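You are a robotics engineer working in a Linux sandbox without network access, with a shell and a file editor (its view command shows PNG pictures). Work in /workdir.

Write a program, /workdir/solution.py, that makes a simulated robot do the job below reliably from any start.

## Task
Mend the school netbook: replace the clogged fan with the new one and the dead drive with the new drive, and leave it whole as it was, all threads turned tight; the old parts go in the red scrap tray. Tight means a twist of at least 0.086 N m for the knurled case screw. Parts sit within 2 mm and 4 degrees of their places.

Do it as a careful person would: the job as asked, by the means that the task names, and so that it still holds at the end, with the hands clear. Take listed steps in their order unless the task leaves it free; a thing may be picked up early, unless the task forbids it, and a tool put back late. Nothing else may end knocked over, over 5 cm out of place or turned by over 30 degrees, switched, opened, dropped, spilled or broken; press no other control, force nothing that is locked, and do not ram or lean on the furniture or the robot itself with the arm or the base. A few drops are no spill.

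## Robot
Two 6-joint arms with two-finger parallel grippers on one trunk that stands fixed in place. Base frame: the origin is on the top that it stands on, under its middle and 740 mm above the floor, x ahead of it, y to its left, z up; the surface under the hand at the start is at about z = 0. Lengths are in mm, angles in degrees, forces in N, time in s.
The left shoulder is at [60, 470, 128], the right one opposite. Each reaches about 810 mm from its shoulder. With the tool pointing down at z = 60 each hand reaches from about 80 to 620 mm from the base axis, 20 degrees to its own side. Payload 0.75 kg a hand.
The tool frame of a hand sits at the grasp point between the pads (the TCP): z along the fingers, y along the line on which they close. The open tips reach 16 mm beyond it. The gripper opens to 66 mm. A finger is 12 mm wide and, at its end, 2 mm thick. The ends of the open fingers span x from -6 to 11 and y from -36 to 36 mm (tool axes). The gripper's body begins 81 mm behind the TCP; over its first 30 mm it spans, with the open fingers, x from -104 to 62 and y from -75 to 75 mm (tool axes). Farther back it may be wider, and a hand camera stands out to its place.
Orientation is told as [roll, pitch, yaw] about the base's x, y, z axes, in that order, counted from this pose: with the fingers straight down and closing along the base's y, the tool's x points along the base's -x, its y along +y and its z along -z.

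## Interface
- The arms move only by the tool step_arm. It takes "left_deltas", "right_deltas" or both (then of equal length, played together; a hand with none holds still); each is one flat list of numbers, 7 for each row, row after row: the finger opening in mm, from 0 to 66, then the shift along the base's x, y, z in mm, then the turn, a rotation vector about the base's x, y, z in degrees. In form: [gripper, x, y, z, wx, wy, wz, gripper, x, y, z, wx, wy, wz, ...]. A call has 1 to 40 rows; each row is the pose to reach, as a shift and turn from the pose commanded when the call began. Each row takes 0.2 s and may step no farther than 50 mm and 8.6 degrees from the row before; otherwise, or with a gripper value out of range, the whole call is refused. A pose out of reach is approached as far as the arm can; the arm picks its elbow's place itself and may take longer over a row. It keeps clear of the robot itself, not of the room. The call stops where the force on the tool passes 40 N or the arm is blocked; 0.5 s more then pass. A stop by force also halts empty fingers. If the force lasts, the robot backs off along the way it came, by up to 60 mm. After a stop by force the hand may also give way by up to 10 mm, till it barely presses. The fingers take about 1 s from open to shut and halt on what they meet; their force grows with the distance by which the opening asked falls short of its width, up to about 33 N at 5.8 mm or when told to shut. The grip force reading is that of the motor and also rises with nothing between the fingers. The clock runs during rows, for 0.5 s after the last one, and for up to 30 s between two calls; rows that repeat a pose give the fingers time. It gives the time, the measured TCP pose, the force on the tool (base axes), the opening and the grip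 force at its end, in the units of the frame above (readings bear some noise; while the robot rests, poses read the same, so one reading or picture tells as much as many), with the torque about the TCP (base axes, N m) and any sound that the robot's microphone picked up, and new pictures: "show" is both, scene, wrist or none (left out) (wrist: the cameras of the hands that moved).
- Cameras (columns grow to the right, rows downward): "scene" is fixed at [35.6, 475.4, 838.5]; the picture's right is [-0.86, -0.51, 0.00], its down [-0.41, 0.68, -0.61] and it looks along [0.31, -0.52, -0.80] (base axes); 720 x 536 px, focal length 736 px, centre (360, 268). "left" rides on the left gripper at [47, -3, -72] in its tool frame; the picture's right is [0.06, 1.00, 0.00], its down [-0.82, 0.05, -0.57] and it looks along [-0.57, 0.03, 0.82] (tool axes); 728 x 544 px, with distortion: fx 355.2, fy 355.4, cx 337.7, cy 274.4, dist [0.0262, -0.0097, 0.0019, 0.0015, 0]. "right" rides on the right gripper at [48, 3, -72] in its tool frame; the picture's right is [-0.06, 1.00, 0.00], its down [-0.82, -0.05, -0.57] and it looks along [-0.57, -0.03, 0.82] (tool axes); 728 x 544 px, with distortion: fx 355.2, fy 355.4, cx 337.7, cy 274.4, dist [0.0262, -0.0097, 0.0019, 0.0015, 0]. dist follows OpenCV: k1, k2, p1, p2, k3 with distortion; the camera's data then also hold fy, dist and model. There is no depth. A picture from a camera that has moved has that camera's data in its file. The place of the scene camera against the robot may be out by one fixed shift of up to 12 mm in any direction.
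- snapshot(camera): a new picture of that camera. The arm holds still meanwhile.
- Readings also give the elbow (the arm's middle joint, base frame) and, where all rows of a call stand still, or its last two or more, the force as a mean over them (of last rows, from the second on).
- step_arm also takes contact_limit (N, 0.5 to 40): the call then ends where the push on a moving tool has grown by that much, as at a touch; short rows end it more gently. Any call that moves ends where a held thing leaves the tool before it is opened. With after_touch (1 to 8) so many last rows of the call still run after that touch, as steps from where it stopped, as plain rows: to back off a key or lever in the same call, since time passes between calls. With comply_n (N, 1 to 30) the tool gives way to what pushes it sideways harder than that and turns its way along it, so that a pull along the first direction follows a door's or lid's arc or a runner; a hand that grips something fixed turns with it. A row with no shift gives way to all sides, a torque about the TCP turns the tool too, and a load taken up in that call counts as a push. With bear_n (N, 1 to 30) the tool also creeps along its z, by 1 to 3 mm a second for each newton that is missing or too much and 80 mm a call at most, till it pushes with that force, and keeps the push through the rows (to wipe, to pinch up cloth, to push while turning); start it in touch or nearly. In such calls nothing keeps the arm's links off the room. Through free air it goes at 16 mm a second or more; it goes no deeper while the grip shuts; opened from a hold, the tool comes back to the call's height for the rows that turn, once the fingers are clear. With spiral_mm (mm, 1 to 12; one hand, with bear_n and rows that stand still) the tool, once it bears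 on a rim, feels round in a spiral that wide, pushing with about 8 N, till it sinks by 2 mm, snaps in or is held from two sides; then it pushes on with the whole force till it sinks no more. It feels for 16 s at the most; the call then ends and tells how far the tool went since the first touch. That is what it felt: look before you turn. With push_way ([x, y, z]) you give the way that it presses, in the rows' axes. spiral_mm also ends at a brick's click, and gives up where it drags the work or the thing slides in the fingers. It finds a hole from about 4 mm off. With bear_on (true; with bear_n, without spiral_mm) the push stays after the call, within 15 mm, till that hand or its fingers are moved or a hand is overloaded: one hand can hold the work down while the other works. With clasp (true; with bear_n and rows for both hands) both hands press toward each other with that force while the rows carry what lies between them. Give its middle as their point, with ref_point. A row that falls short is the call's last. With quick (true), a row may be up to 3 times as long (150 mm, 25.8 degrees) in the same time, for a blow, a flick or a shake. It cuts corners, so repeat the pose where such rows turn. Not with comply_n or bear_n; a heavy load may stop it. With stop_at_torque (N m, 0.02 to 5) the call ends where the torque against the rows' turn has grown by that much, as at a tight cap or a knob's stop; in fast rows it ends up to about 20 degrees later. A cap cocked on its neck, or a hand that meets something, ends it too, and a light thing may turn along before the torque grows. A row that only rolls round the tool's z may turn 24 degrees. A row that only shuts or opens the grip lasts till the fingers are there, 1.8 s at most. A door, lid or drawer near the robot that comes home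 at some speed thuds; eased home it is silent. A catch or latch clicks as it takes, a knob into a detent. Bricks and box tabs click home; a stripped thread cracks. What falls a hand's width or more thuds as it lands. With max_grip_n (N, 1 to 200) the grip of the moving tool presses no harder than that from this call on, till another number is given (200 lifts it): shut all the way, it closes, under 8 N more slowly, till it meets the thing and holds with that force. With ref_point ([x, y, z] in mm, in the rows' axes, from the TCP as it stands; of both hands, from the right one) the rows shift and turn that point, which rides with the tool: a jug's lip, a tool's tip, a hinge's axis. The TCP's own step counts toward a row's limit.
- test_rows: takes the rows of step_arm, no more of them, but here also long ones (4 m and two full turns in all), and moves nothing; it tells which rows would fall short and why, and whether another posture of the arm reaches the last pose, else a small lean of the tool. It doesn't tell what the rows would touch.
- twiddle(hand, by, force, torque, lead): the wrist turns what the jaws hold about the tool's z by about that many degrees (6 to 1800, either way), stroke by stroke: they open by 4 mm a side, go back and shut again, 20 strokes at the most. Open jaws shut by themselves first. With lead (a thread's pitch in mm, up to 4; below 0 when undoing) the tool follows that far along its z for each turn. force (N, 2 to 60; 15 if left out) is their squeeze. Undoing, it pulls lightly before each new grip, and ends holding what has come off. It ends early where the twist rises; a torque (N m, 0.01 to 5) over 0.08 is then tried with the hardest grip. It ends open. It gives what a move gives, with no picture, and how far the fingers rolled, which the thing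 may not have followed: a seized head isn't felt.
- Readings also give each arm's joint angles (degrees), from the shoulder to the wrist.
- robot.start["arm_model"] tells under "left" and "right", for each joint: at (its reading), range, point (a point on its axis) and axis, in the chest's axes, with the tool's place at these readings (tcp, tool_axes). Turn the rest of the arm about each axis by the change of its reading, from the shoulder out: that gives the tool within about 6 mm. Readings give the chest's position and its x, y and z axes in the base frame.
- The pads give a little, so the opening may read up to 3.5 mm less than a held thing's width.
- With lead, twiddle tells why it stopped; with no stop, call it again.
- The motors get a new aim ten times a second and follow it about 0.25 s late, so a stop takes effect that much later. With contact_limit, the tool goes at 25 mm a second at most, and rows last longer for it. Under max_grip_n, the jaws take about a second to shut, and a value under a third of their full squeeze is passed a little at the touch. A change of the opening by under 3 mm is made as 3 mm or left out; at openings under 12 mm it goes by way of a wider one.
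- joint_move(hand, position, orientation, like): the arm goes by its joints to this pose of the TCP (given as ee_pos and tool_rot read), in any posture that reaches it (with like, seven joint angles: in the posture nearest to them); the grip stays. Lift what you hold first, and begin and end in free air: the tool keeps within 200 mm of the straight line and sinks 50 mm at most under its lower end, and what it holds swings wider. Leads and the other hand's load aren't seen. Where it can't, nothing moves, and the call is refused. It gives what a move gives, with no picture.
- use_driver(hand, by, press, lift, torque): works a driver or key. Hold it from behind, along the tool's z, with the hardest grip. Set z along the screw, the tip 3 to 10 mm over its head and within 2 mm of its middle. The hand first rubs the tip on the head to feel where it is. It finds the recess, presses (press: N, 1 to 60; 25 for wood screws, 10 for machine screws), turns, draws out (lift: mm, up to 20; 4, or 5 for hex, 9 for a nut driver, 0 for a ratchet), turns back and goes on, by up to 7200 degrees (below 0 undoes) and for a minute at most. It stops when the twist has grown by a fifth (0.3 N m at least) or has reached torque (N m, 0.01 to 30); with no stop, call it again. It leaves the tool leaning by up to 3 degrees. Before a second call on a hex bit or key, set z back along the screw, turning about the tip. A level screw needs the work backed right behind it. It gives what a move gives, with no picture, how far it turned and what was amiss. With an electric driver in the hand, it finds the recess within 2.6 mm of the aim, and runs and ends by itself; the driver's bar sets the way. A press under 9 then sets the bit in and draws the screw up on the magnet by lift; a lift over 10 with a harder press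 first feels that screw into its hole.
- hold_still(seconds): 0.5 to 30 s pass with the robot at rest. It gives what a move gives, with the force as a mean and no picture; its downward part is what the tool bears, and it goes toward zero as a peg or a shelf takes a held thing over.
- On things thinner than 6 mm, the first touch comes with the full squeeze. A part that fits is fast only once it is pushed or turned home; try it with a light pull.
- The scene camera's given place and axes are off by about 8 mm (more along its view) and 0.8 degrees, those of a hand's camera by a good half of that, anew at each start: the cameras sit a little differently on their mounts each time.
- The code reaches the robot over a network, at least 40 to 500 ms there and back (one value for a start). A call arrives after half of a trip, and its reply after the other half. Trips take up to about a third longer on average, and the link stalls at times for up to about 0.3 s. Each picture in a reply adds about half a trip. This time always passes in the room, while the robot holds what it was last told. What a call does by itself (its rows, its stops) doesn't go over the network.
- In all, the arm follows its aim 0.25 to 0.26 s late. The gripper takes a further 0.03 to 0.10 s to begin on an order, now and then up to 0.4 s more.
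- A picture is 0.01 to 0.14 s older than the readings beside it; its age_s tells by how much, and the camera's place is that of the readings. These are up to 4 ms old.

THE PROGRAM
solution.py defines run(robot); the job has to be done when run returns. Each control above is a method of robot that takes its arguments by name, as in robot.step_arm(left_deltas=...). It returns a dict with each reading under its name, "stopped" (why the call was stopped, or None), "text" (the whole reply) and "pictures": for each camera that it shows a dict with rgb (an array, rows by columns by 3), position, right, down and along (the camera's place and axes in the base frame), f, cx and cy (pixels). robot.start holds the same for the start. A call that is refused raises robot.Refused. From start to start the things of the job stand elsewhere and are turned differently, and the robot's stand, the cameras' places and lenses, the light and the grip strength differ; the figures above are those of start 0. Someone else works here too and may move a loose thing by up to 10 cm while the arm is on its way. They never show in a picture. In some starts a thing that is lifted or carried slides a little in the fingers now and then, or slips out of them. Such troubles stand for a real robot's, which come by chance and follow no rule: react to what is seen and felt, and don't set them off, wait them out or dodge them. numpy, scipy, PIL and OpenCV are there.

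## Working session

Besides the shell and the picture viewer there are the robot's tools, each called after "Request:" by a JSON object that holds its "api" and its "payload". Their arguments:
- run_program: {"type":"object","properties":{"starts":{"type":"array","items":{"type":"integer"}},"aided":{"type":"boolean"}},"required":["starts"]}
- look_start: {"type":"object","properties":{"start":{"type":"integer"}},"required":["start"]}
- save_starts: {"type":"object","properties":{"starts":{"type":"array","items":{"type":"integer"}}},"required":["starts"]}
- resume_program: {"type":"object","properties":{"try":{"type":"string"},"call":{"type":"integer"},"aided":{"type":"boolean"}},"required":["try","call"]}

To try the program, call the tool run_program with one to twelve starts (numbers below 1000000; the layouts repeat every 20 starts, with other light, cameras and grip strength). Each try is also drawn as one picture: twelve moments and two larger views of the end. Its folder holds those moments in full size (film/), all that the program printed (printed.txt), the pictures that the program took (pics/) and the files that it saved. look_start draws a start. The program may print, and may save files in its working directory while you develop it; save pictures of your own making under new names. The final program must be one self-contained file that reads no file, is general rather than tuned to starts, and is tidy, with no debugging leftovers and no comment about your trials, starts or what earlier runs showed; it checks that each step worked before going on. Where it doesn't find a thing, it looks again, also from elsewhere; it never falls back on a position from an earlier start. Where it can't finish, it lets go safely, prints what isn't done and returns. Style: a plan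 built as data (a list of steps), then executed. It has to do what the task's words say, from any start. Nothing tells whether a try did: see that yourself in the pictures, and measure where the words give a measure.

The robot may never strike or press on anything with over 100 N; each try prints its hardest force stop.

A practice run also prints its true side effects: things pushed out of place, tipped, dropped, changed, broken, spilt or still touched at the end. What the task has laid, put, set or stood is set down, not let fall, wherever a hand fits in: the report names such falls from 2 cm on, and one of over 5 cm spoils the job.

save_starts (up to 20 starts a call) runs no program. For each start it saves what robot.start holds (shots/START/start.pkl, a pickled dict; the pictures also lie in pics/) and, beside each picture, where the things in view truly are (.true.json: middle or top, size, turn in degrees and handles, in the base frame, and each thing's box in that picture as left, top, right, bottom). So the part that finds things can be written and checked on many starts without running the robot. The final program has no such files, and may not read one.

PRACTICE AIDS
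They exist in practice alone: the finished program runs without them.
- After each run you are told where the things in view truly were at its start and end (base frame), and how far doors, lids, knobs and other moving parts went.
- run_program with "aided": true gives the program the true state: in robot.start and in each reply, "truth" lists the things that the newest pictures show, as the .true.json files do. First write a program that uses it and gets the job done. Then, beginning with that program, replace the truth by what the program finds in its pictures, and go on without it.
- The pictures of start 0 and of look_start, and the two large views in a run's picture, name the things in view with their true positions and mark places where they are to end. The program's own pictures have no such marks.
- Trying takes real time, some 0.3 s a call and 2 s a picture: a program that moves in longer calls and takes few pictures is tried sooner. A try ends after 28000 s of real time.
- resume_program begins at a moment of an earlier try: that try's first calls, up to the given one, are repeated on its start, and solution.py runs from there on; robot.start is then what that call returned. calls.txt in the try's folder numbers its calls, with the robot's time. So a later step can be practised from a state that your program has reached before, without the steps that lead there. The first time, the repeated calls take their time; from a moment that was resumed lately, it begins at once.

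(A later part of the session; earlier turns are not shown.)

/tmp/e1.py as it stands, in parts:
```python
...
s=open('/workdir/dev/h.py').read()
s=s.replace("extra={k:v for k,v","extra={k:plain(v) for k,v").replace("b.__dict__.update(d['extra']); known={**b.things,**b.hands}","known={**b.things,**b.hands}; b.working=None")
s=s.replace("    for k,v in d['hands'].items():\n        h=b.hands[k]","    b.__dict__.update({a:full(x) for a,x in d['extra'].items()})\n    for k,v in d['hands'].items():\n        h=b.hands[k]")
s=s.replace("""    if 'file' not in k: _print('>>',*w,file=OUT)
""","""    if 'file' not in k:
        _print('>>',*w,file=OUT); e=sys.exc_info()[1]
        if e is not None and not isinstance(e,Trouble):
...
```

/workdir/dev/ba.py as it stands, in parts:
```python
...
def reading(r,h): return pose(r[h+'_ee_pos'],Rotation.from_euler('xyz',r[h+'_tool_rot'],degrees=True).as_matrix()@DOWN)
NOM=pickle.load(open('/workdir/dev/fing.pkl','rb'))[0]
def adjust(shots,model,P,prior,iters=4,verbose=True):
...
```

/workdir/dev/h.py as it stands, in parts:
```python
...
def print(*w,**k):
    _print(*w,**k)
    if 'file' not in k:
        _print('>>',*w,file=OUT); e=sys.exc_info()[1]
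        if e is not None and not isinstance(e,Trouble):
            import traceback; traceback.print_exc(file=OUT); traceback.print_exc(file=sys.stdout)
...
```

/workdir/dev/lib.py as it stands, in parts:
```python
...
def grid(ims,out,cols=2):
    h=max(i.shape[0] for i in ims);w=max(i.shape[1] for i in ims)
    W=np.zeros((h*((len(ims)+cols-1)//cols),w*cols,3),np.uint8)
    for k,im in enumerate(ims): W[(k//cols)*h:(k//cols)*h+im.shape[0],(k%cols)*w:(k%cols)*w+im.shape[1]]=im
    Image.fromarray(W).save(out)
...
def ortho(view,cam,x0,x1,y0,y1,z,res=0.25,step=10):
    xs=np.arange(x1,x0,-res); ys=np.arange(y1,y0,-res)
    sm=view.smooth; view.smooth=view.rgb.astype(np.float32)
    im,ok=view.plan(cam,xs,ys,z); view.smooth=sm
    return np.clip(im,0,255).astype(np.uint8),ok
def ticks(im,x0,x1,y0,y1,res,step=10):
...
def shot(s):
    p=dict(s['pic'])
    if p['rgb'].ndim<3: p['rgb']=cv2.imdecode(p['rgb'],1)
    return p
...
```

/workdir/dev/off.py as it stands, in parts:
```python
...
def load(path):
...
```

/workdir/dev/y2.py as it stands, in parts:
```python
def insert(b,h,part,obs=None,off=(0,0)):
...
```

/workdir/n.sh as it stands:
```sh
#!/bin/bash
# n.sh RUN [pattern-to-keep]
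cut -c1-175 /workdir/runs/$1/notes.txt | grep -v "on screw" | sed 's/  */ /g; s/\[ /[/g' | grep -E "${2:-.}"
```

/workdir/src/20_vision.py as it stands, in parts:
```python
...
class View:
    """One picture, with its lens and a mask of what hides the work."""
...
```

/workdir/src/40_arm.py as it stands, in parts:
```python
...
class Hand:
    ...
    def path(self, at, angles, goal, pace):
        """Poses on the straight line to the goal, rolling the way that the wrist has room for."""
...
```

Request:
{"api": "run_program", "payload": {"starts": [0,1,2,3,4,5], "aided": true}}

```text
start 0: the program ran to its end; ended at 623 s after 286 calls; force stops 0; side effects: none; picture: runs/027_start0/film.png
truly, at the start (base frame, mm): new fan middle [410.0, -195.0, 25.0], turned -90.0 degrees; new drive middle [410.0, -300.0, 24.0], turned -90.0 degrees; service cover middle [322.0, 5.0, 54.0], turned -90.0 degrees; knurled case screw middle [277.0, 108.0, 52.0], turned -90.0 degrees; knurled case screw middle [277.0, -98.0, 52.0], turned -90.0 degrees; long-life battery middle [407.0, 5.0, 47.0], turned -90.0 degrees; clogged fan middle [320.0, 55.0, 41.0], turned -90.0 degrees; scrap tray top [390.0, 265.0, 16.0], turned -90.0 degrees; school netbook middle [345.0, 5.0, 33.0], turned -90.0 degrees; blue work board middle [340.0, 5.0, 11.0], turned -90.0 degrees; red scrap tray middle [390.0, 265.0, 23.0], turned -90.0 degrees; netbook leaflet middle [604.0, 41.0, 133.0], turned -90.0 degrees
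truly, at the end (base frame, mm): new fan middle [410.0, -195.0, 25.0], turned -90.0 degrees; new drive middle [410.0, -300.0, 24.0], turned -90.0 degrees; service cover middle [321.0, 5.0, 54.0], turned -90.0 degrees; knurled case screw middle [277.0, 108.0, 52.0], turned -90.0 degrees; knurled case screw middle [209.0, 36.0, 21.0], turned 88.0 degrees; long-life battery middle [407.0, 5.0, 47.0], turned -90.0 degrees; red scrap tray middle [390.0, 265.0, 23.0], turned -90.0 degrees; school netbook middle [345.0, 5.0, 33.0], turned -90.0 degrees; blue work board middle [340.0, 5.0, 11.0], turned -90.0 degrees; netbook leaflet middle [634.0, 8.0, 133.0], turned -95.0 degrees
stand the right screw in a holder: dropped on purpose
drop again right screw: dropped on purpose
drop again right screw: no hand gets at the fallen right screw
drop again right screw: the right screw isn't found
drop again right screw: no hand gets at the fallen right screw
drop again right screw: no hand gets at the fallen right screw
drop again right screw: the right screw isn't where it was
Not done: drop again right screw; arm; drop again right screw; arm; drop again right screw

start 1: the program ran to its end; ended at 696 s after 457 calls; force stops 0; side effects: none; picture: runs/027_start1/film.png
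truly, at the start (base frame, mm): new fan middle [360.0, -195.0, 25.0], turned -90.0 degrees; new drive middle [360.0, -300.0, 24.0], turned -90.0 degrees; service cover middle [272.0, 5.0, 54.0], turned -90.0 degrees; knurled case screw middle [227.0, 108.0, 52.0], turned -90.0 degrees; knurled case screw middle [227.0, -98.0, 52.0], turned -90.0 degrees; long-life battery middle [357.0, 5.0, 47.0], turned -90.0 degrees; clogged fan middle [270.0, 55.0, 41.0], turned -90.0 degrees; scrap tray top [340.0, 265.0, 16.0], turned -90.0 degrees; red scrap tray middle [340.0, 265.0, 23.0], turned -90.0 degrees; school netbook middle [295.0, 5.0, 33.0], turned -90.0 degrees; blue work board middle [290.0, 5.0, 11.0], turned -90.0 degrees; netbook leaflet middle [562.0, -1.0, 133.0], turned -91.0 degrees
truly, at the end (base frame, mm): new fan middle [360.0, -195.0, 25.0], turned -90.0 degrees; new drive middle [360.0, -300.0, 24.0], turned -90.0 degrees; service cover middle [271.0, 6.0, 54.0], turned -90.0 degrees; knurled case screw middle [227.0, 109.0, 52.0], turned -92.0 degrees; knurled case screw middle [205.0, 196.0, 24.0], turned 13.0 degrees; long-life battery middle [357.0, 6.0, 47.0], turned -90.0 degrees; clogged fan middle [270.0, 56.0, 41.0], turned -90.0 degrees; scrap tray top [340.0, 265.0, 16.0], turned -90.0 degrees; red scrap tray middle [340.0, 265.0, 23.0], turned -90.0 degrees; school netbook middle [295.0, 6.0, 33.0], turned -90.0 degrees; blue work board middle [290.0, 5.0, 11.0], turned -90.0 degrees; netbook leaflet middle [562.0, -1.0, 133.0], turned -91.0 degrees
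stand the right screw in a holder: dropped on purpose
drop again right screw: dropped on purpose
drop again right screw: no hand gets at the fallen right screw
drop again right screw: dropped on purpose
drop again right screw: dropped on purpose
The netbook is mended.

start 2: the program ran to its end; ended at 1117 s after 615 calls; force stops 0; side effects: none; picture: runs/027_start2/film.png
truly, at the start (base frame, mm): new fan middle [410.0, -245.0, 25.0], turned -90.0 degrees; new drive middle [410.0, -350.0, 24.0], turned -90.0 degrees; service cover middle [322.0, -45.0, 54.0], turned -90.0 degrees; knurled case screw middle [277.0, 58.0, 52.0], turned -90.0 degrees; knurled case screw middle [277.0, -148.0, 52.0], turned -90.0 degrees; long-life battery middle [407.0, -45.0, 47.0], turned -90.0 degrees; clogged fan middle [320.0, 5.0, 41.0], turned -90.0 degrees; scrap tray top [390.0, 215.0, 16.0], turned -90.0 degrees; school netbook middle [345.0, -45.0, 33.0], turned -90.0 degrees; red scrap tray middle [390.0, 215.0, 23.0], turned -90.0 degrees; blue work board middle [340.0, -45.0, 11.0], turned -90.0 degrees; netbook leaflet middle [612.0, -9.0, 133.0], turned -89.0 degrees
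truly, at the end (base frame, mm): new fan middle [410.0, -245.0, 25.0], turned -90.0 degrees; new drive middle [410.0, -350.0, 24.0], turned -90.0 degrees; service cover middle [322.0, -45.0, 54.0], turned -90.0 degrees; knurled case screw middle [277.0, 58.0, 52.0], turned -90.0 degrees; knurled case screw middle [255.0, 146.0, 24.0], turned 66.0 degrees; long-life battery middle [408.0, -45.0, 47.0], turned -90.0 degrees; clogged fan middle [320.0, 5.0, 41.0], turned -90.0 degrees; scrap tray top [390.0, 215.0, 16.0], turned -90.0 degrees; red scrap tray middle [390.0, 215.0, 23.0], turned -90.0 degrees; school netbook middle [345.0, -45.0, 33.0], turned -90.0 degrees; blue work board middle [340.0, -45.0, 11.0], turned -90.0 degrees; netbook leaflet middle [612.0, -9.0, 133.0], turned -89.0 degrees
stand the right screw in a holder: dropped on purpose
drop again right screw: dropped on purpose
drop again right screw: the right screw isn't where it was
drop again right screw: dropped on purpose
drop again right screw: dropped on purpose
The netbook is mended.

start 3: the program ran to its end; ended at 1189 s after 656 calls; force stops 0; side effects: none; picture: runs/027_start3/film.png
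truly, at the start (base frame, mm): new fan middle [410.0, -245.0, 25.0], turned -90.0 degrees; new drive middle [410.0, -350.0, 24.0], turned -90.0 degrees; service cover middle [321.0, -45.0, 54.0], turned -90.0 degrees; knurled case screw middle [277.0, 58.0, 52.0], turned -90.0 degrees; knurled case screw middle [277.0, -148.0, 52.0], turned -90.0 degrees; long-life battery middle [407.0, -45.0, 47.0], turned -90.0 degrees; clogged fan middle [320.0, 5.0, 41.0], turned -90.0 degrees; scrap tray top [390.0, 215.0, 16.0], turned -90.0 degrees; red scrap tray middle [390.0, 215.0, 23.0], turned -90.0 degrees; school netbook middle [345.0, -45.0, 33.0], turned -90.0 degrees; blue work board middle [340.0, -45.0, 11.0], turned -90.0 degrees; netbook leaflet middle [610.0, -70.0, 133.0], turned -90.0 degrees
truly, at the end (base frame, mm): new fan middle [410.0, -245.0, 25.0], turned -90.0 degrees; new drive middle [410.0, -350.0, 24.0], turned -90.0 degrees; service cover middle [322.0, -45.0, 54.0], turned -90.0 degrees; knurled case screw middle [277.0, 58.0, 52.0], turned -90.0 degrees; knurled case screw middle [140.0, 62.0, 9.0], turned 179.0 degrees; long-life battery middle [407.0, -45.0, 47.0], turned -90.0 degrees; clogged fan middle [320.0, 5.0, 41.0], turned -90.0 degrees; scrap tray top [390.0, 215.0, 16.0], turned -90.0 degrees; red scrap tray middle [390.0, 215.0, 23.0], turned -90.0 degrees; school netbook middle [345.0, -45.0, 33.0], turned -90.0 degrees; blue work board middle [340.0, -45.0, 11.0], turned -90.0 degrees; netbook leaflet middle [610.0, -70.0, 133.0], turned -90.0 degrees
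stand the right screw in a holder: dropped on purpose
stand the right screw in a holder: the right screw doesn't stand up
stand the right screw in a holder: the right screw doesn't stand up
stand the right screw in a holder: the right screw doesn't stand up
stand the right screw in a holder: the right screw doesn't stand up
stand the right screw in a holder: the right screw doesn't stand up
Not done: stand the right screw in a holder; arm; drop again right screw; arm; drop again right screw; arm; drop again right screw

start 4: the program ran to its end; ended at 727 s after 305 calls; force stops 0; side effects: none; picture: runs/027_start4/film.png
truly, at the start (base frame, mm): new fan middle [410.0, -245.0, 25.0], turned -90.0 degrees; new drive middle [410.0, -350.0, 24.0], turned -90.0 degrees; service cover middle [321.0, -45.0, 54.0], turned -90.0 degrees; knurled case screw middle [277.0, 58.0, 52.0], turned -90.0 degrees; knurled case screw middle [277.0, -148.0, 52.0], turned -90.0 degrees; long-life battery middle [407.0, -45.0, 47.0], turned -90.0 degrees; clogged fan middle [320.0, 5.0, 41.0], turned -90.0 degrees; scrap tray top [390.0, 215.0, 16.0], turned -90.0 degrees; school netbook middle [345.0, -45.0, 33.0], turned -90.0 degrees; blue work board middle [340.0, -45.0, 11.0], turned -90.0 degrees; red scrap tray middle [390.0, 215.0, 23.0], turned -90.0 degrees; netbook leaflet middle [610.0, -46.0, 133.0], turned -92.0 degrees
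truly, at the end (base frame, mm): new fan middle [410.0, -245.0, 25.0], turned -90.0 degrees; new drive middle [410.0, -350.0, 24.0], turned -90.0 degrees; service cover middle [322.0, -45.0, 54.0], turned -90.0 degrees; knurled case screw middle [277.0, 58.0, 52.0], turned -90.0 degrees; long-life battery middle [407.0, -45.0, 47.0], turned -90.0 degrees; clogged fan middle [320.0, 5.0, 41.0], turned -90.0 degrees; scrap tray top [390.0, 215.0, 16.0], turned -90.0 degrees; red scrap tray middle [390.0, 215.0, 23.0], turned -90.0 degrees; school netbook middle [345.0, -45.0, 33.0], turned -90.0 degrees; blue work board middle [340.0, -45.0, 11.0], turned -90.0 degrees; netbook leaflet middle [610.0, -46.0, 133.0], turned -92.0 degrees
stand the right screw in a holder: dropped on purpose
drop again right screw: dropped on purpose
drop again right screw: the right screw isn't where it was
drop again right screw: the right screw isn't where it was
drop again right screw: the right screw isn't where it was
drop again right screw: the right screw isn't where it was
drop again right screw: no hand gets at the fallen right screw
Not done: drop again right screw; arm; drop again right screw; arm; drop again right screw

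start 5: the program ran to its end; ended at 249 s after 148 calls; force stops 5, the hardest at 45 N; side effects: none; picture: runs/027_start5/film.png
truly, at the start (base frame, mm): new fan middle [410.0, -245.0, 25.0], turned -90.0 degrees; new drive middle [410.0, -350.0, 24.0], turned -90.0 degrees; service cover middle [321.0, -45.0, 54.0], turned -90.0 degrees; knurled case screw middle [277.0, 58.0, 52.0], turned -90.0 degrees; knurled case screw middle [277.0, -148.0, 52.0], turned -90.0 degrees; long-life battery middle [407.0, -45.0, 47.0], turned -90.0 degrees; clogged fan middle [320.0, 5.0, 41.0], turned -90.0 degrees; scrap tray top [390.0, 215.0, 16.0], turned -90.0 degrees; school netbook middle [345.0, -45.0, 33.0], turned -90.0 degrees; blue work board middle [340.0, -45.0, 11.0], turned -90.0 degrees; red scrap tray middle [390.0, 215.0, 23.0], turned -90.0 degrees; netbook leaflet middle [610.0, -42.0, 133.0], turned -88.0 degrees
truly, at the end (base frame, mm): new fan middle [410.0, -245.0, 25.0], turned -90.0 degrees; new drive middle [410.0, -350.0, 24.0], turned -90.0 degrees; service cover middle [322.0, -45.0, 54.0], turned -90.0 degrees; knurled case screw middle [277.0, 57.0, 52.0], turned -90.0 degrees; knurled case screw middle [267.0, 128.0, 21.0], turned -48.0 degrees; long-life battery middle [408.0, -45.0, 47.0], turned -90.0 degrees; scrap tray top [390.0, 215.0, 16.0], turned -90.0 degrees; red scrap tray middle [390.0, 215.0, 23.0], turned -90.0 degrees; school netbook middle [345.0, -45.0, 33.0], turned -90.0 degrees; blue work board middle [340.0, -45.0, 11.0], turned -90.0 degrees; netbook leaflet middle [610.0, -42.0, 133.0], turned -88.0 degrees
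stand the right screw in a holder: dropped on purpose
stand the right screw in a holder: the fingers don't get round the right screw
stand the right screw in a holder: the fingers don't get round the right screw
stand the right screw in a holder: the fingers don't get round the right screw
stand the right screw in a holder: the fingers don't get round the right screw
stand the right screw in a holder: the fingers don't get round the right screw
Not done: stand the right screw in a holder; arm; drop again right screw; arm; drop again right screw; arm; drop again right screw
```

```bash
cd /workdir && for s in 0 3 5; do echo "--- $s"; ./n.sh 027_start$s 'DROP|found|turn over|>>|gripped|down|!!|let go' | cut -c1-165 | head -24; done
```

```text
--- 0
[73] gripped L16.3 right screw [-67.8 -102.3 46.6 -0.1 0.4 0.2] T[-68,-103,56]y20t0 [-0.3 -0.1 -0.2 -0.8 -0.2 -0.1] [0.4 0.0 -0.3 -0.7 -0.4 -0.1]
DROP right screw [-84.5 133.2 58.8]
>> stand the right screw in a holder: dropped on purpose
[85] found L65.7 right screw [-76.8 104.1 50.5 29.9 -38.0 -95.4] T[-68,103,52]y0t0
[85] turn over L65.7 right screw [-76.8 104.1 50.5 29.9 -38.0 -95.4] T[-68,103,52]y0t0 43 [0.0 7.9 23.6 115.6 -115.6 21.8] [-89.9 190.1 14.8 0.0 0.0 90.0]
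[99] gripped L16.5 right screw [-78.4 105.0 49.4 26.0 -32.2 -98.5] T[-84,106,58]y13t42 [0.0 -0.7 -0.3 0.1 0.5 0.1] [0.7 -0.9 -0.4 -0.6 -0.0 0.1]
[115] down L16.5 right screw [-89.6 189.8 14.9 -0.2 -0.3 90.1] T[-90,189,25]y213t3 [-0.3 0.3 -0.1 -0.1 0.3 -0.1]
[122] found L66.0 right screw [-89.9 189.2 14.3 -0.6 -0.8 0.0] T[-90,189,24]y214t0
[135] gripped L16.5 right screw [-89.8 188.6 15.8 0.5 -0.6 0.2] T[-90,189,24]y214t0 [-0.3 -0.6 0.3 0.6 0.8 -0.2] [-0.3 -0.4 0.4 0.6 0.8 0.1]
[154] down L16.3 right screw [-89.5 190.0 15.6 -0.2 -0.0 -0.2] T[-90,191,24]y214t0 [-0.4 0.1 -0.8 0.2 0.0 0.2]
[158] let go L30.4 right screw [-89.0 190.4 15.3 -0.1 -0.1 -0.0] T[-89,191,24]y214t0 True [0.9 0.3 0.5 -0.1 -0.1 -0.0]
[169] gripped L16.5 right screw [-89.1 190.6 15.0 -0.0 -0.4 -0.1] T[-89,191,24]y214t0 [-0.1 -0.6 0.4 -0.2 0.4 0.1] [-0.0 -0.6 0.4 -0.2 0.4 0.1]
DROP right screw [-82.8 118.4 68.5]
>> drop again right screw: dropped on purpose
[200] found L65.4 right screw [239.1 163.2 8.7 17.9 118.8 117.4] T[-68,103,52]y0t0
>> drop again right screw: no hand gets at the fallen right screw
>> drop again right screw: the right screw isn't found
[242] found L65.4 right screw [244.8 97.2 0.4 37.7 23.9 57.9] T[-68,103,52]y0t0
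>> drop again right screw: no hand gets at the fallen right screw
[260] found L65.4 right screw [309.5 225.6 7.3 4.9 -118.2 -131.4] T[-68,103,52]y0t0
>> drop again right screw: no hand gets at the fallen right screw
[281] found L65.4 right screw [235.3 225.4 2.7 56.4 -37.9 -68.1] T[-68,103,52]y0t0
[281] turn over L65.4 right screw [235.3 225.4 2.7 56.4 -37.9 -68.1] T[-68,103,52]y0t0 63 [0.0 9.7 22.0 109.3 -109.3 31.1] [-89.9 190.1 14.8 0.0 0.0 90.0]
>> drop again right screw: the right screw isn't where it was
--- 3
[74] gripped L16.2 right screw [-68.1 -103.2 46.3 0.0 0.2 0.2] T[-68,-103,56]y21t0 [-0.1 0.0 0.1 -0.7 -0.1 -0.0] [0.3 -0.4 1.0 -0.6 -0.3 -0.1]
DROP right screw [-71.1 -54.1 53.0]
>> stand the right screw in a holder: dropped on purpose
[84] found L65.3 right screw [-76.0 -78.2 60.1 0.4 130.9 123.1] T[-76,-68,59]y-90t90
[84] turn over L65.3 right screw [-76.0 -78.2 60.1 0.4 130.9 123.1] T[-76,-68,59]y-90t90 94 [0.0 12.7 16.4 91.1 -91.1 52.1] [-205.0 522.0 8.8 0.0 127.3 127.3
[101] gripped L16.2 right screw [-76.6 -76.0 59.1 0.5 -124.6 -129.1] T[-77,-69,59]y-90t90 [0.1 -0.6 -0.4 -0.1 -0.0 -0.3] [-0.4 -1.0 0.3 -0.3 -0.4 -0.3]
[111] down L16.2 right screw [-204.0 97.5 9.1 -1.1 127.6 126.2] T[-204,106,9]y269t90 [-1.0 2.1 -0.3 0.6 0.9 -0.1]
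[117] found L65.9 right screw [-204.3 95.7 10.5 0.2 -131.4 -122.9] T[-204,106,9]y-90t90
[117] turn over L65.9 right screw [-204.3 95.7 10.5 0.2 -131.4 -122.9] T[-204,106,9]y-90t90 94 [0.0 12.7 16.4 90.8 -90.8 52.3] [-205.0 522.0 8.8 0.0 127.3
[130] gripped L16.2 right screw [-205.0 98.0 9.2 -0.4 -124.9 -129.1] T[-205,105,9]y270t90 [-0.3 0.3 -0.2 -0.2 -0.5 -0.2] [-0.4 -0.7 0.7 -0.0 0.1 -0.6]
[138] down L16.2 right screw [-206.1 99.3 8.8 0.3 127.1 127.0] T[-206,108,9]y270t90 [1.1 0.2 -0.0 0.1 0.1 0.4]
[144] found L65.9 right screw [-206.4 97.5 10.4 0.9 131.2 122.4] T[-206,108,9]y269t90
[144] turn over L65.9 right screw [-206.4 97.5 10.4 0.9 131.2 122.4] T[-206,108,9]y269t90 94 [0.0 12.7 16.3 90.7 -90.7 52.4] [-205.0 522.0 8.8 0.0 127.3
[163] gripped L16.2 right screw [-206.4 99.8 9.4 0.2 124.8 128.8] T[-206,107,9]y269t90 [-0.4 -0.8 0.8 -0.1 0.1 -0.0] [0.6 0.5 -0.6 0.1 -0.0 0.2]
[170] down L16.2 right screw [-205.3 100.7 9.0 0.5 126.7 127.2] T[-205,109,9]y269t90 [0.3 -1.2 -0.2 -0.2 0.1 0.6]
[176] found L65.9 right screw [-204.9 99.4 10.5 1.3 131.0 122.2] T[-205,109,9]y269t90
[176] turn over L65.9 right screw [-204.9 99.4 10.5 1.3 131.0 122.2] T[-205,109,9]y269t90 94 [0.0 12.7 16.3 90.8 -90.8 52.3] [-205.0 522.0 8.8 0.0 127.3
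[194] gripped L16.2 right screw [-204.8 101.2 9.4 0.4 125.7 128.1] T[-204,109,9]y269t90 [-0.8 0.1 -0.7 0.4 0.2 -0.4] [0.5 -0.9 0.1 -0.4 -0.5 0.0]
[201] down L16.2 right screw [-205.3 100.4 8.9 0.1 127.2 127.4] T[-205,109,9]y270t90 [0.3 -0.9 -0.1 -0.1 -0.0 0.1]
>> stand the right screw in a holder: the right screw doesn't stand up
[207] found L65.9 right screw [-205.2 99.4 10.7 0.7 131.1 122.7] T[-205,109,9]y269t90
[207] turn over L65.9 right screw [-205.2 99.4 10.7 0.7 131.1 122.7] T[-205,109,9]y269t90 94 [0.0 12.7 16.4 90.8 -90.8 52.3] [-205.0 522.0 8.8 0.0 127.3
[221] gripped L16.2 right screw [-206.1 101.1 9.4 0.4 126.2 127.8] T[-206,109,9]y270t90 [0.4 -0.2 0.1 -0.4 -0.0 -0.0] [-0.3 0.2 -0.1 0.4 -0.0 -0.0]
[229] down L16.2 right screw [-205.0 98.8 9.1 0.0 127.3 126.4] T[-204,108,9]y269t90 [-0.0 0.8 -0.3 0.4 0.4 0.5]
--- 5
[70] gripped L16.4 right screw [-67.0 -102.2 47.1 0.1 -0.5 0.3] T[-67,-104,56]y20t0 [0.1 -0.2 -0.6 -0.2 0.4 0.1] [-0.3 0.5 -0.4 0.1 0.5 -0.0]
DROP right screw [-90.4 188.9 36.1]
>> stand the right screw in a holder: dropped on purpose
[81] found L65.6 right screw [-84.3 165.5 21.0 43.2 103.9 98.0] T[-78,173,21]y42t90
[81] turn over L65.6 right screw [-84.3 165.5 21.0 43.2 103.9 98.0] T[-78,173,21]y42t90 93 [0.0 12.7 16.5 91.2 -91.2 51.9] [-205.0 522.0 8.8 0.0 127.3 127.3]
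 !! [95] None stopped in row 2 (left hand): the force on the tool passed its limit at 40 N (the readings
>> stand the right screw in a holder: the fingers don't get round the right screw
[95] turn over L30.4 right screw [-83.5 167.6 22.0 43.3 96.7 100.2] T[-78,173,21]y42t90 88 [0.0 12.3 17.6 94.8 -94.8 48.3] [-90.8 190.1 16.9 15.7 15.7 89.0]
 !! [106] None stopped in row 2 (left hand): the force on the tool passed its limit at 40 N (the readings
>> stand the right screw in a holder: the fingers don't get round the right screw
[106] turn over L30.0 right screw [-83.4 167.5 21.8 42.9 97.5 100.3] T[-78,173,21]y42t90 88 [0.0 12.4 17.6 94.6 -94.6 48.5] [-90.8 190.1 17.0 15.9 15.9 89.0]
 !! [118] None stopped in row 2 (left hand): the force on the tool passed its limit at 40 N (the readings
>> stand the right screw in a holder: the fingers don't get round the right screw
[118] turn over L30.4 right screw [-83.4 167.6 21.9 43.2 97.1 99.9] T[-78,173,21]y42t90 88 [0.0 12.4 17.6 94.7 -94.7 48.5] [-90.8 190.1 17.0 15.9 15.9 89.0]
 !! [130] None stopped in row 2 (left hand): the force on the tool passed its limit at 45 N (the readings
>> stand the right screw in a holder: the fingers don't get round the right screw
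[130] turn over L29.6 right screw [-83.5 167.5 21.7 42.9 97.2 100.1] T[-78,173,21]y42t90 88 [0.0 12.3 17.6 94.7 -94.7 48.5] [-90.8 190.1 17.0 15.9 15.9 89.0]
 !! [146] None stopped in row 2 (left hand): the force on the tool passed its limit at 41 N (the readings
>> stand the right screw in a holder: the fingers don't get round the right screw
>> Not done: stand the right screw in a holder; arm; drop again right screw; arm; drop again right screw; arm; drop again right screw
```

```bash
cd /workdir && for s in 4 2 1; do echo "--- $s"; ./n.sh 027_start$s 'DROP|found|>>|!!' | cut -c1-125 | head -24; done; cat dev/v1.py; python3 - <<'E'
import pickle
for r in (0,4):
    S=pickle.load(open(f'/workdir/runs/027_start{r}/shots.pkl','rb')); print([(i,s['tag']) for i,s in enumerate(S) if int(s['tag'])>165])
E
```

```text
--- 4
DROP right screw [-71.1 -52.7 53.0]
>> stand the right screw in a holder: dropped on purpose
[82] found L65.7 right screw [-72.4 -71.9 60.5 3.1 -129.6 -122.0] T[-73,-62,59]y93t90
[117] found L65.9 right screw [-205.4 95.6 9.6 0.3 129.5 124.7] T[-205,105,9]y90t90
[147] found L65.9 right screw [-89.9 189.5 14.3 -0.7 -1.0 -0.0] T[-90,190,24]y-68t0
DROP right screw [-88.0 158.6 40.5]
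>> drop again right screw: dropped on purpose
[220] found L65.9 right screw [-76.2 121.8 67.1 92.3 19.2 18.2] T[-68,103,52]y0t0
>> drop again right screw: the right screw isn't where it was
[253] found L65.9 right screw [-53.6 69.6 58.0 88.7 -0.0 -0.0] T[-68,103,52]y0t0
>> drop again right screw: the right screw isn't where it was
[271] found L65.9 right screw [-58.4 56.5 60.1 97.9 2.3 2.3] T[-68,103,52]y0t0
>> drop again right screw: the right screw isn't where it was
[294] found L65.9 right screw [-61.8 54.3 57.5 1.1 123.4 130.1] T[-68,103,52]y0t0
>> drop again right screw: the right screw isn't where it was
[303] found L65.9 right screw [-70.9 99.7 75.0 -174.9 0.0 -7.8] T[-68,103,52]y0t0
>> drop again right screw: no hand gets at the fallen right screw
>> Not done: drop again right screw; arm; drop again right screw; arm; drop again right screw
--- 2
DROP right screw [-91.7 191.0 35.8]
>> stand the right screw in a holder: dropped on purpose
[81] found L65.9 right screw [-89.7 189.5 14.3 -1.3 -0.2 -0.0] T[-90,190,24]y-7t0
DROP right screw [-80.3 30.6 53.3]
>> drop again right screw: dropped on purpose
[145] found L65.7 right screw [-80.1 10.1 59.9 8.9 -126.2 -119.6] T[-82,20,59]y-80t90
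[178] found L65.9 right screw [-206.7 91.1 10.6 0.9 130.8 122.8] T[-207,101,9]y269t90
[216] found L65.9 right screw [-204.6 90.8 10.5 0.5 -130.2 -123.8] T[-205,101,9]y-90t90
[253] found L65.9 right screw [-89.0 189.9 14.5 -1.6 -0.3 -0.0] T[-89,190,24]y255t0
>> drop again right screw: the right screw isn't where it was
[297] found L65.9 right screw [-90.0 189.7 14.5 -1.2 -0.2 -0.0] T[-90,190,24]y256t0
DROP right screw [-77.4 17.8 57.9]
>> drop again right screw: dropped on purpose
[323] found L65.7 right screw [-77.3 -6.0 59.2 93.4 0.9 0.9] T[-77,-16,59]y-89t90
[356] found L65.7 right screw [-213.1 93.5 10.2 31.9 113.4 106.8] T[-208,102,9]y60t90
[384] found L65.9 right screw [-205.1 94.9 10.4 0.2 -130.2 -124.1] T[-205,105,9]y90t90
[420] found L65.9 right screw [-88.9 189.7 14.3 -1.7 -0.5 0.0] T[-89,190,24]y-17t0
DROP right screw [-88.8 128.6 64.5]
>> drop again right screw: dropped on purpose
[489] found L65.7 right screw [-58.5 175.1 22.0 93.0 6.4 5.5] T[-57,165,21]y95t90
[515] found L65.9 right screw [-207.3 93.2 10.2 0.2 130.5 123.8] T[-207,103,9]y270t90
[547] found L65.9 right screw [-205.0 93.5 10.3 0.4 130.0 124.1] T[-205,104,9]y270t90
[581] found L65.9 right screw [-89.0 189.2 14.4 -1.4 -0.8 0.0] T[-89,189,24]y156t0
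>> The netbook is mended.
--- 1
DROP right screw [-87.3 166.9 40.6]
>> stand the right screw in a holder: dropped on purpose
[80] found L65.9 right screw [-89.5 151.0 21.8 28.3 -114.3 -109.3] T[-94,160,21]y-62t90
[111] found L65.9 right screw [-88.8 189.2 14.4 -1.0 -1.5 0.0] T[-89,189,24]y251t0
DROP right screw [-83.9 88.3 68.2]
>> drop again right screw: dropped on purpose
[178] found L65.9 right screw [-82.6 74.1 59.7 9.0 -126.6 -120.2] T[-84,84,59]y-84t90
>> drop again right screw: no hand gets at the fallen right screw
[181] found L65.9 right screw [-82.5 73.8 60.1 8.5 -125.9 -121.2] T[-84,84,59]y-84t90
[219] found L65.9 right screw [-207.5 46.3 9.4 1.7 129.9 123.1] T[-207,57,9]y269t90
[247] found L65.9 right screw [-203.0 48.6 10.0 0.5 -130.2 -123.8] T[-203,59,9]y270t90
[277] found L65.9 right screw [-89.0 189.8 14.6 -1.3 -1.4 0.0] T[-89,190,24]y166t0
DROP right screw [-74.5 -21.3 54.8]
>> drop again right screw: dropped on purpose
[334] found L65.9 right screw [-71.0 -31.0 59.8 34.0 111.0 105.6] T[-66,-22,59]y237t90
[370] found L65.9 right screw [-89.0 189.5 14.5 -1.0 -1.4 -0.0] T[-89,190,24]y107t0
DROP right screw [-90.6 192.4 35.3]
>> drop again right screw: dropped on purpose
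[426] found L65.8 right screw [-88.9 189.8 14.5 -1.1 -1.4 0.0] T[-89,190,24]y102t0
>> The netbook is mended.
from lib import *
run=sys.argv[1]; S=pickle.load(open(f'runs/{run}/shots.pkl','rb'))
if len(sys.argv)==2:
    for i,s in enumerate(S): print(i,s['h'][0],s['tag'],s['tool'][:3,3].round(),round(heading(s['tool']@pose(matrix=DOWN))),end=' | ')
else:
    ims=[]
    for i in map(int,sys.argv[2:]):
        im=np.ascontiguousarray(shot(S[i])['rgb'][::-1,::-1,:3]); cv2.putText(im,f"{i} {S[i]['tag']}",(5,15),0,.5,(255,255,0)); ims.append(im)
    grid(ims,'v/a.png',2)
[(36, '166'), (37, '175'), (38, '177'), (39, '182'), (40, '185'), (41, '188'), (42, '194'), (43, '197'), (44, '200'), (45, '203'), (46, '206'), (47, '212'), (48, '215'), (49, '218'), (50, '221'), (51, '224'), (52, '227'), (53, '230'), (54, '233'), (55, '239'), (56, '242'), (57, '245'), (58, '251'), (59, '254'), (60, '257'), (61, '260'), (62, '263'), (63, '269'), (64, '272'), (65, '275'), (66, '278'), (67, '281'), (68, '284')]
[(38, '167'), (39, '184'), (40, '187'), (41, '189'), (42, '193'), (43, '207'), (44, '209'), (45, '214'), (46, '217'), (47, '220'), (48, '223'), (49, '226'), (50, '229'), (51, '232'), (52, '238'), (53, '241'), (54, '244'), (55, '247'), (56, '250'), (57, '253'), (58, '256'), (59, '259'), (60, '262'), (61, '265'), (62, '271'), (63, '275'), (64, '279'), (65, '282'), (66, '285'), (67, '291'), (68, '294'), (69, '297'), (70, '300'), (71, '303')]
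```

```bash
cd /workdir && cat > /tmp/m.py <<'E'
import sys; sys.path.insert(0,'/workdir/dev')
from lib import *
ims=[]
for a in sys.argv[2:]:
    run,idx=a.split(':'); S=pickle.load(open(f'/workdir/runs/{run}/shots.pkl','rb'))
    for i in map(int,idx.split(',')):
        im=np.ascontiguousarray(shot(S[i])['rgb'][::-1,::-1,:3]); im=cv2.resize(im,None,fx=.7,fy=.7,interpolation=cv2.INTER_AREA); cv2.putText(im,f"{run[-2:]} {i} {S[i]['tag']}",(5,15),0,.5,(255,255,0)); ims.append(im)
grid(ims,'/workdir/v/a.png',int(sys.argv[1]))
E
cp /tmp/m.py dev/m.py; python3 dev/m.py 3 027_start0:39,40,41 027_start4:45,46,47
```

```text
(no output)
```

View /workdir/v/a.png

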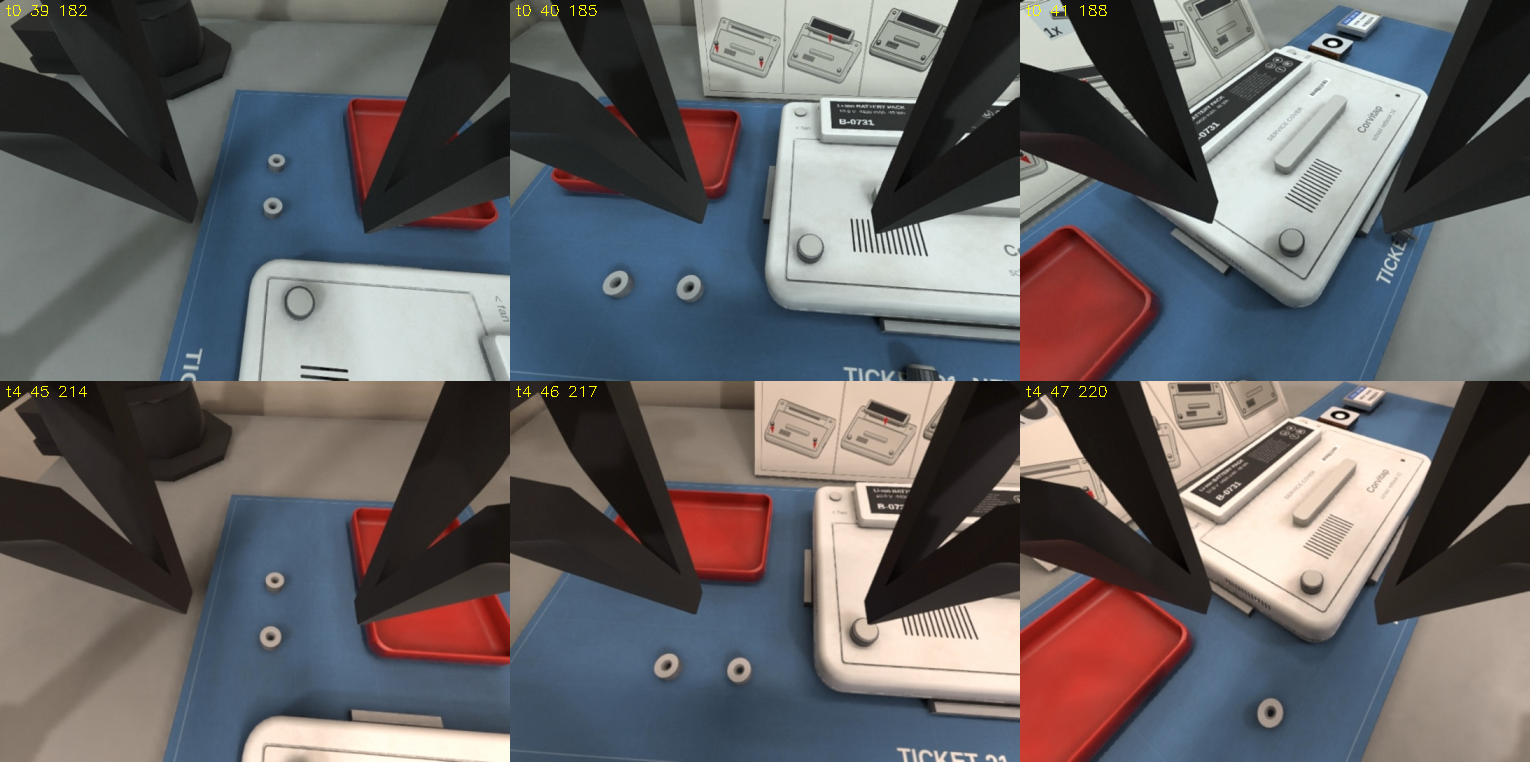

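```bash
cd /workdir && ls runs/027_start4/pics | grep scene | head; ls runs/027_start4/film | tail -4; python3 - <<'E'
import pickle
L=pickle.load(open('/workdir/runs/027_start4/log.pkl','rb'))
for i in range(206,240):
    t=[(x['centre'],x['tilt']) for x in L[i][2].get('truth',[]) if 'screw' in x['name'] and x['centre'][2]!=52]
    if t: print(i,L[i][0],L[i][1].get('camera'),t)
E
```

```text
000_scene.json
000_scene.png
001_scene.json
001_scene.png
273_scene.json
273_scene.png
309_scene.json
309_scene.png
331_scene.json
331_scene.png
08_397s.png
09_483s.png
10_656s.png
11_727s.png
206 step_arm None [([254.0, 145.0, 35.0], 0)]
207 snapshot left [([255.0, 145.0, 36.0], 0)]
208 step_arm None [([275.0, -146.0, 69.0], 1)]
209 snapshot left [([275.0, -146.0, 69.0], 1)]
210 step_arm None [([176.0, 163.0, 11.0], 84)]
211 hold_still None [([-51.0, 153.0, 9.0], 90)]
212 step_arm None [([-55.0, 153.0, 9.0], 90)]
213 step_arm None [([-55.0, 153.0, 9.0], 90)]
214 snapshot left [([-55.0, 153.0, 9.0], 90)]
215 step_arm None [([-55.0, 153.0, 9.0], 90)]
216 step_arm None [([-55.0, 153.0, 9.0], 90)]
217 snapshot left [([-55.0, 153.0, 9.0], 90)]
218 step_arm None [([-55.0, 153.0, 9.0], 90)]
219 step_arm None [([-55.0, 153.0, 9.0], 90)]
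220 snapshot left [([-55.0, 153.0, 9.0], 90)]
221 step_arm None [([-55.0, 153.0, 9.0], 90)]
222 step_arm None [([-55.0, 153.0, 9.0], 90)]
223 snapshot left [([-55.0, 153.0, 9.0], 90)]
224 step_arm None [([-55.0, 153.0, 9.0], 90)]
225 step_arm None [([-55.0, 153.0, 9.0], 90)]
226 snapshot left [([-55.0, 153.0, 9.0], 90)]
227 step_arm None [([-55.0, 153.0, 9.0], 90)]
228 step_arm None [([-55.0, 153.0, 9.0], 90)]
229 snapshot left [([-55.0, 153.0, 9.0], 90)]
230 step_arm None [([-55.0, 153.0, 9.0], 90)]
231 step_arm None [([-55.0, 153.0, 9.0], 90)]
232 snapshot left [([-55.0, 153.0, 9.0], 90)]
233 step_arm None [([-55.0, 153.0, 9.0], 90)]
234 step_arm None [([-55.0, 153.0, 9.0], 90)]
235 snapshot scene [([-55.0, 153.0, 9.0], 90)]
236 step_arm None [([-55.0, 153.0, 9.0], 90)]
237 step_arm None [([-55.0, 153.0, 9.0], 90)]
238 snapshot left [([-55.0, 153.0, 9.0], 90)]
239 step_arm None [([-55.0, 153.0, 9.0], 90)]
```

```bash
cd /workdir && cat > /tmp/o.py <<'E'
import sys; sys.path.insert(0,'/workdir/dev')
from lib import *
S=pickle.load(open('/workdir/runs/027_start4/shots.pkl','rb')); ims=[]
for i,b in ((45,(-130,60,110,270)),(46,(-130,60,0,160)),(4,(-60,130,-360,-120))):
    s=S[i]; v=View(shot(s)); im,ok=ortho(v,s['cam'],*b,22 if i>10 else 20,0.4); ims.append(ticks(im,*b,0.4,20))
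grid(ims,'/workdir/v/a.png',3)
E
python3 /tmp/o.py
```

```text
(no output)
```

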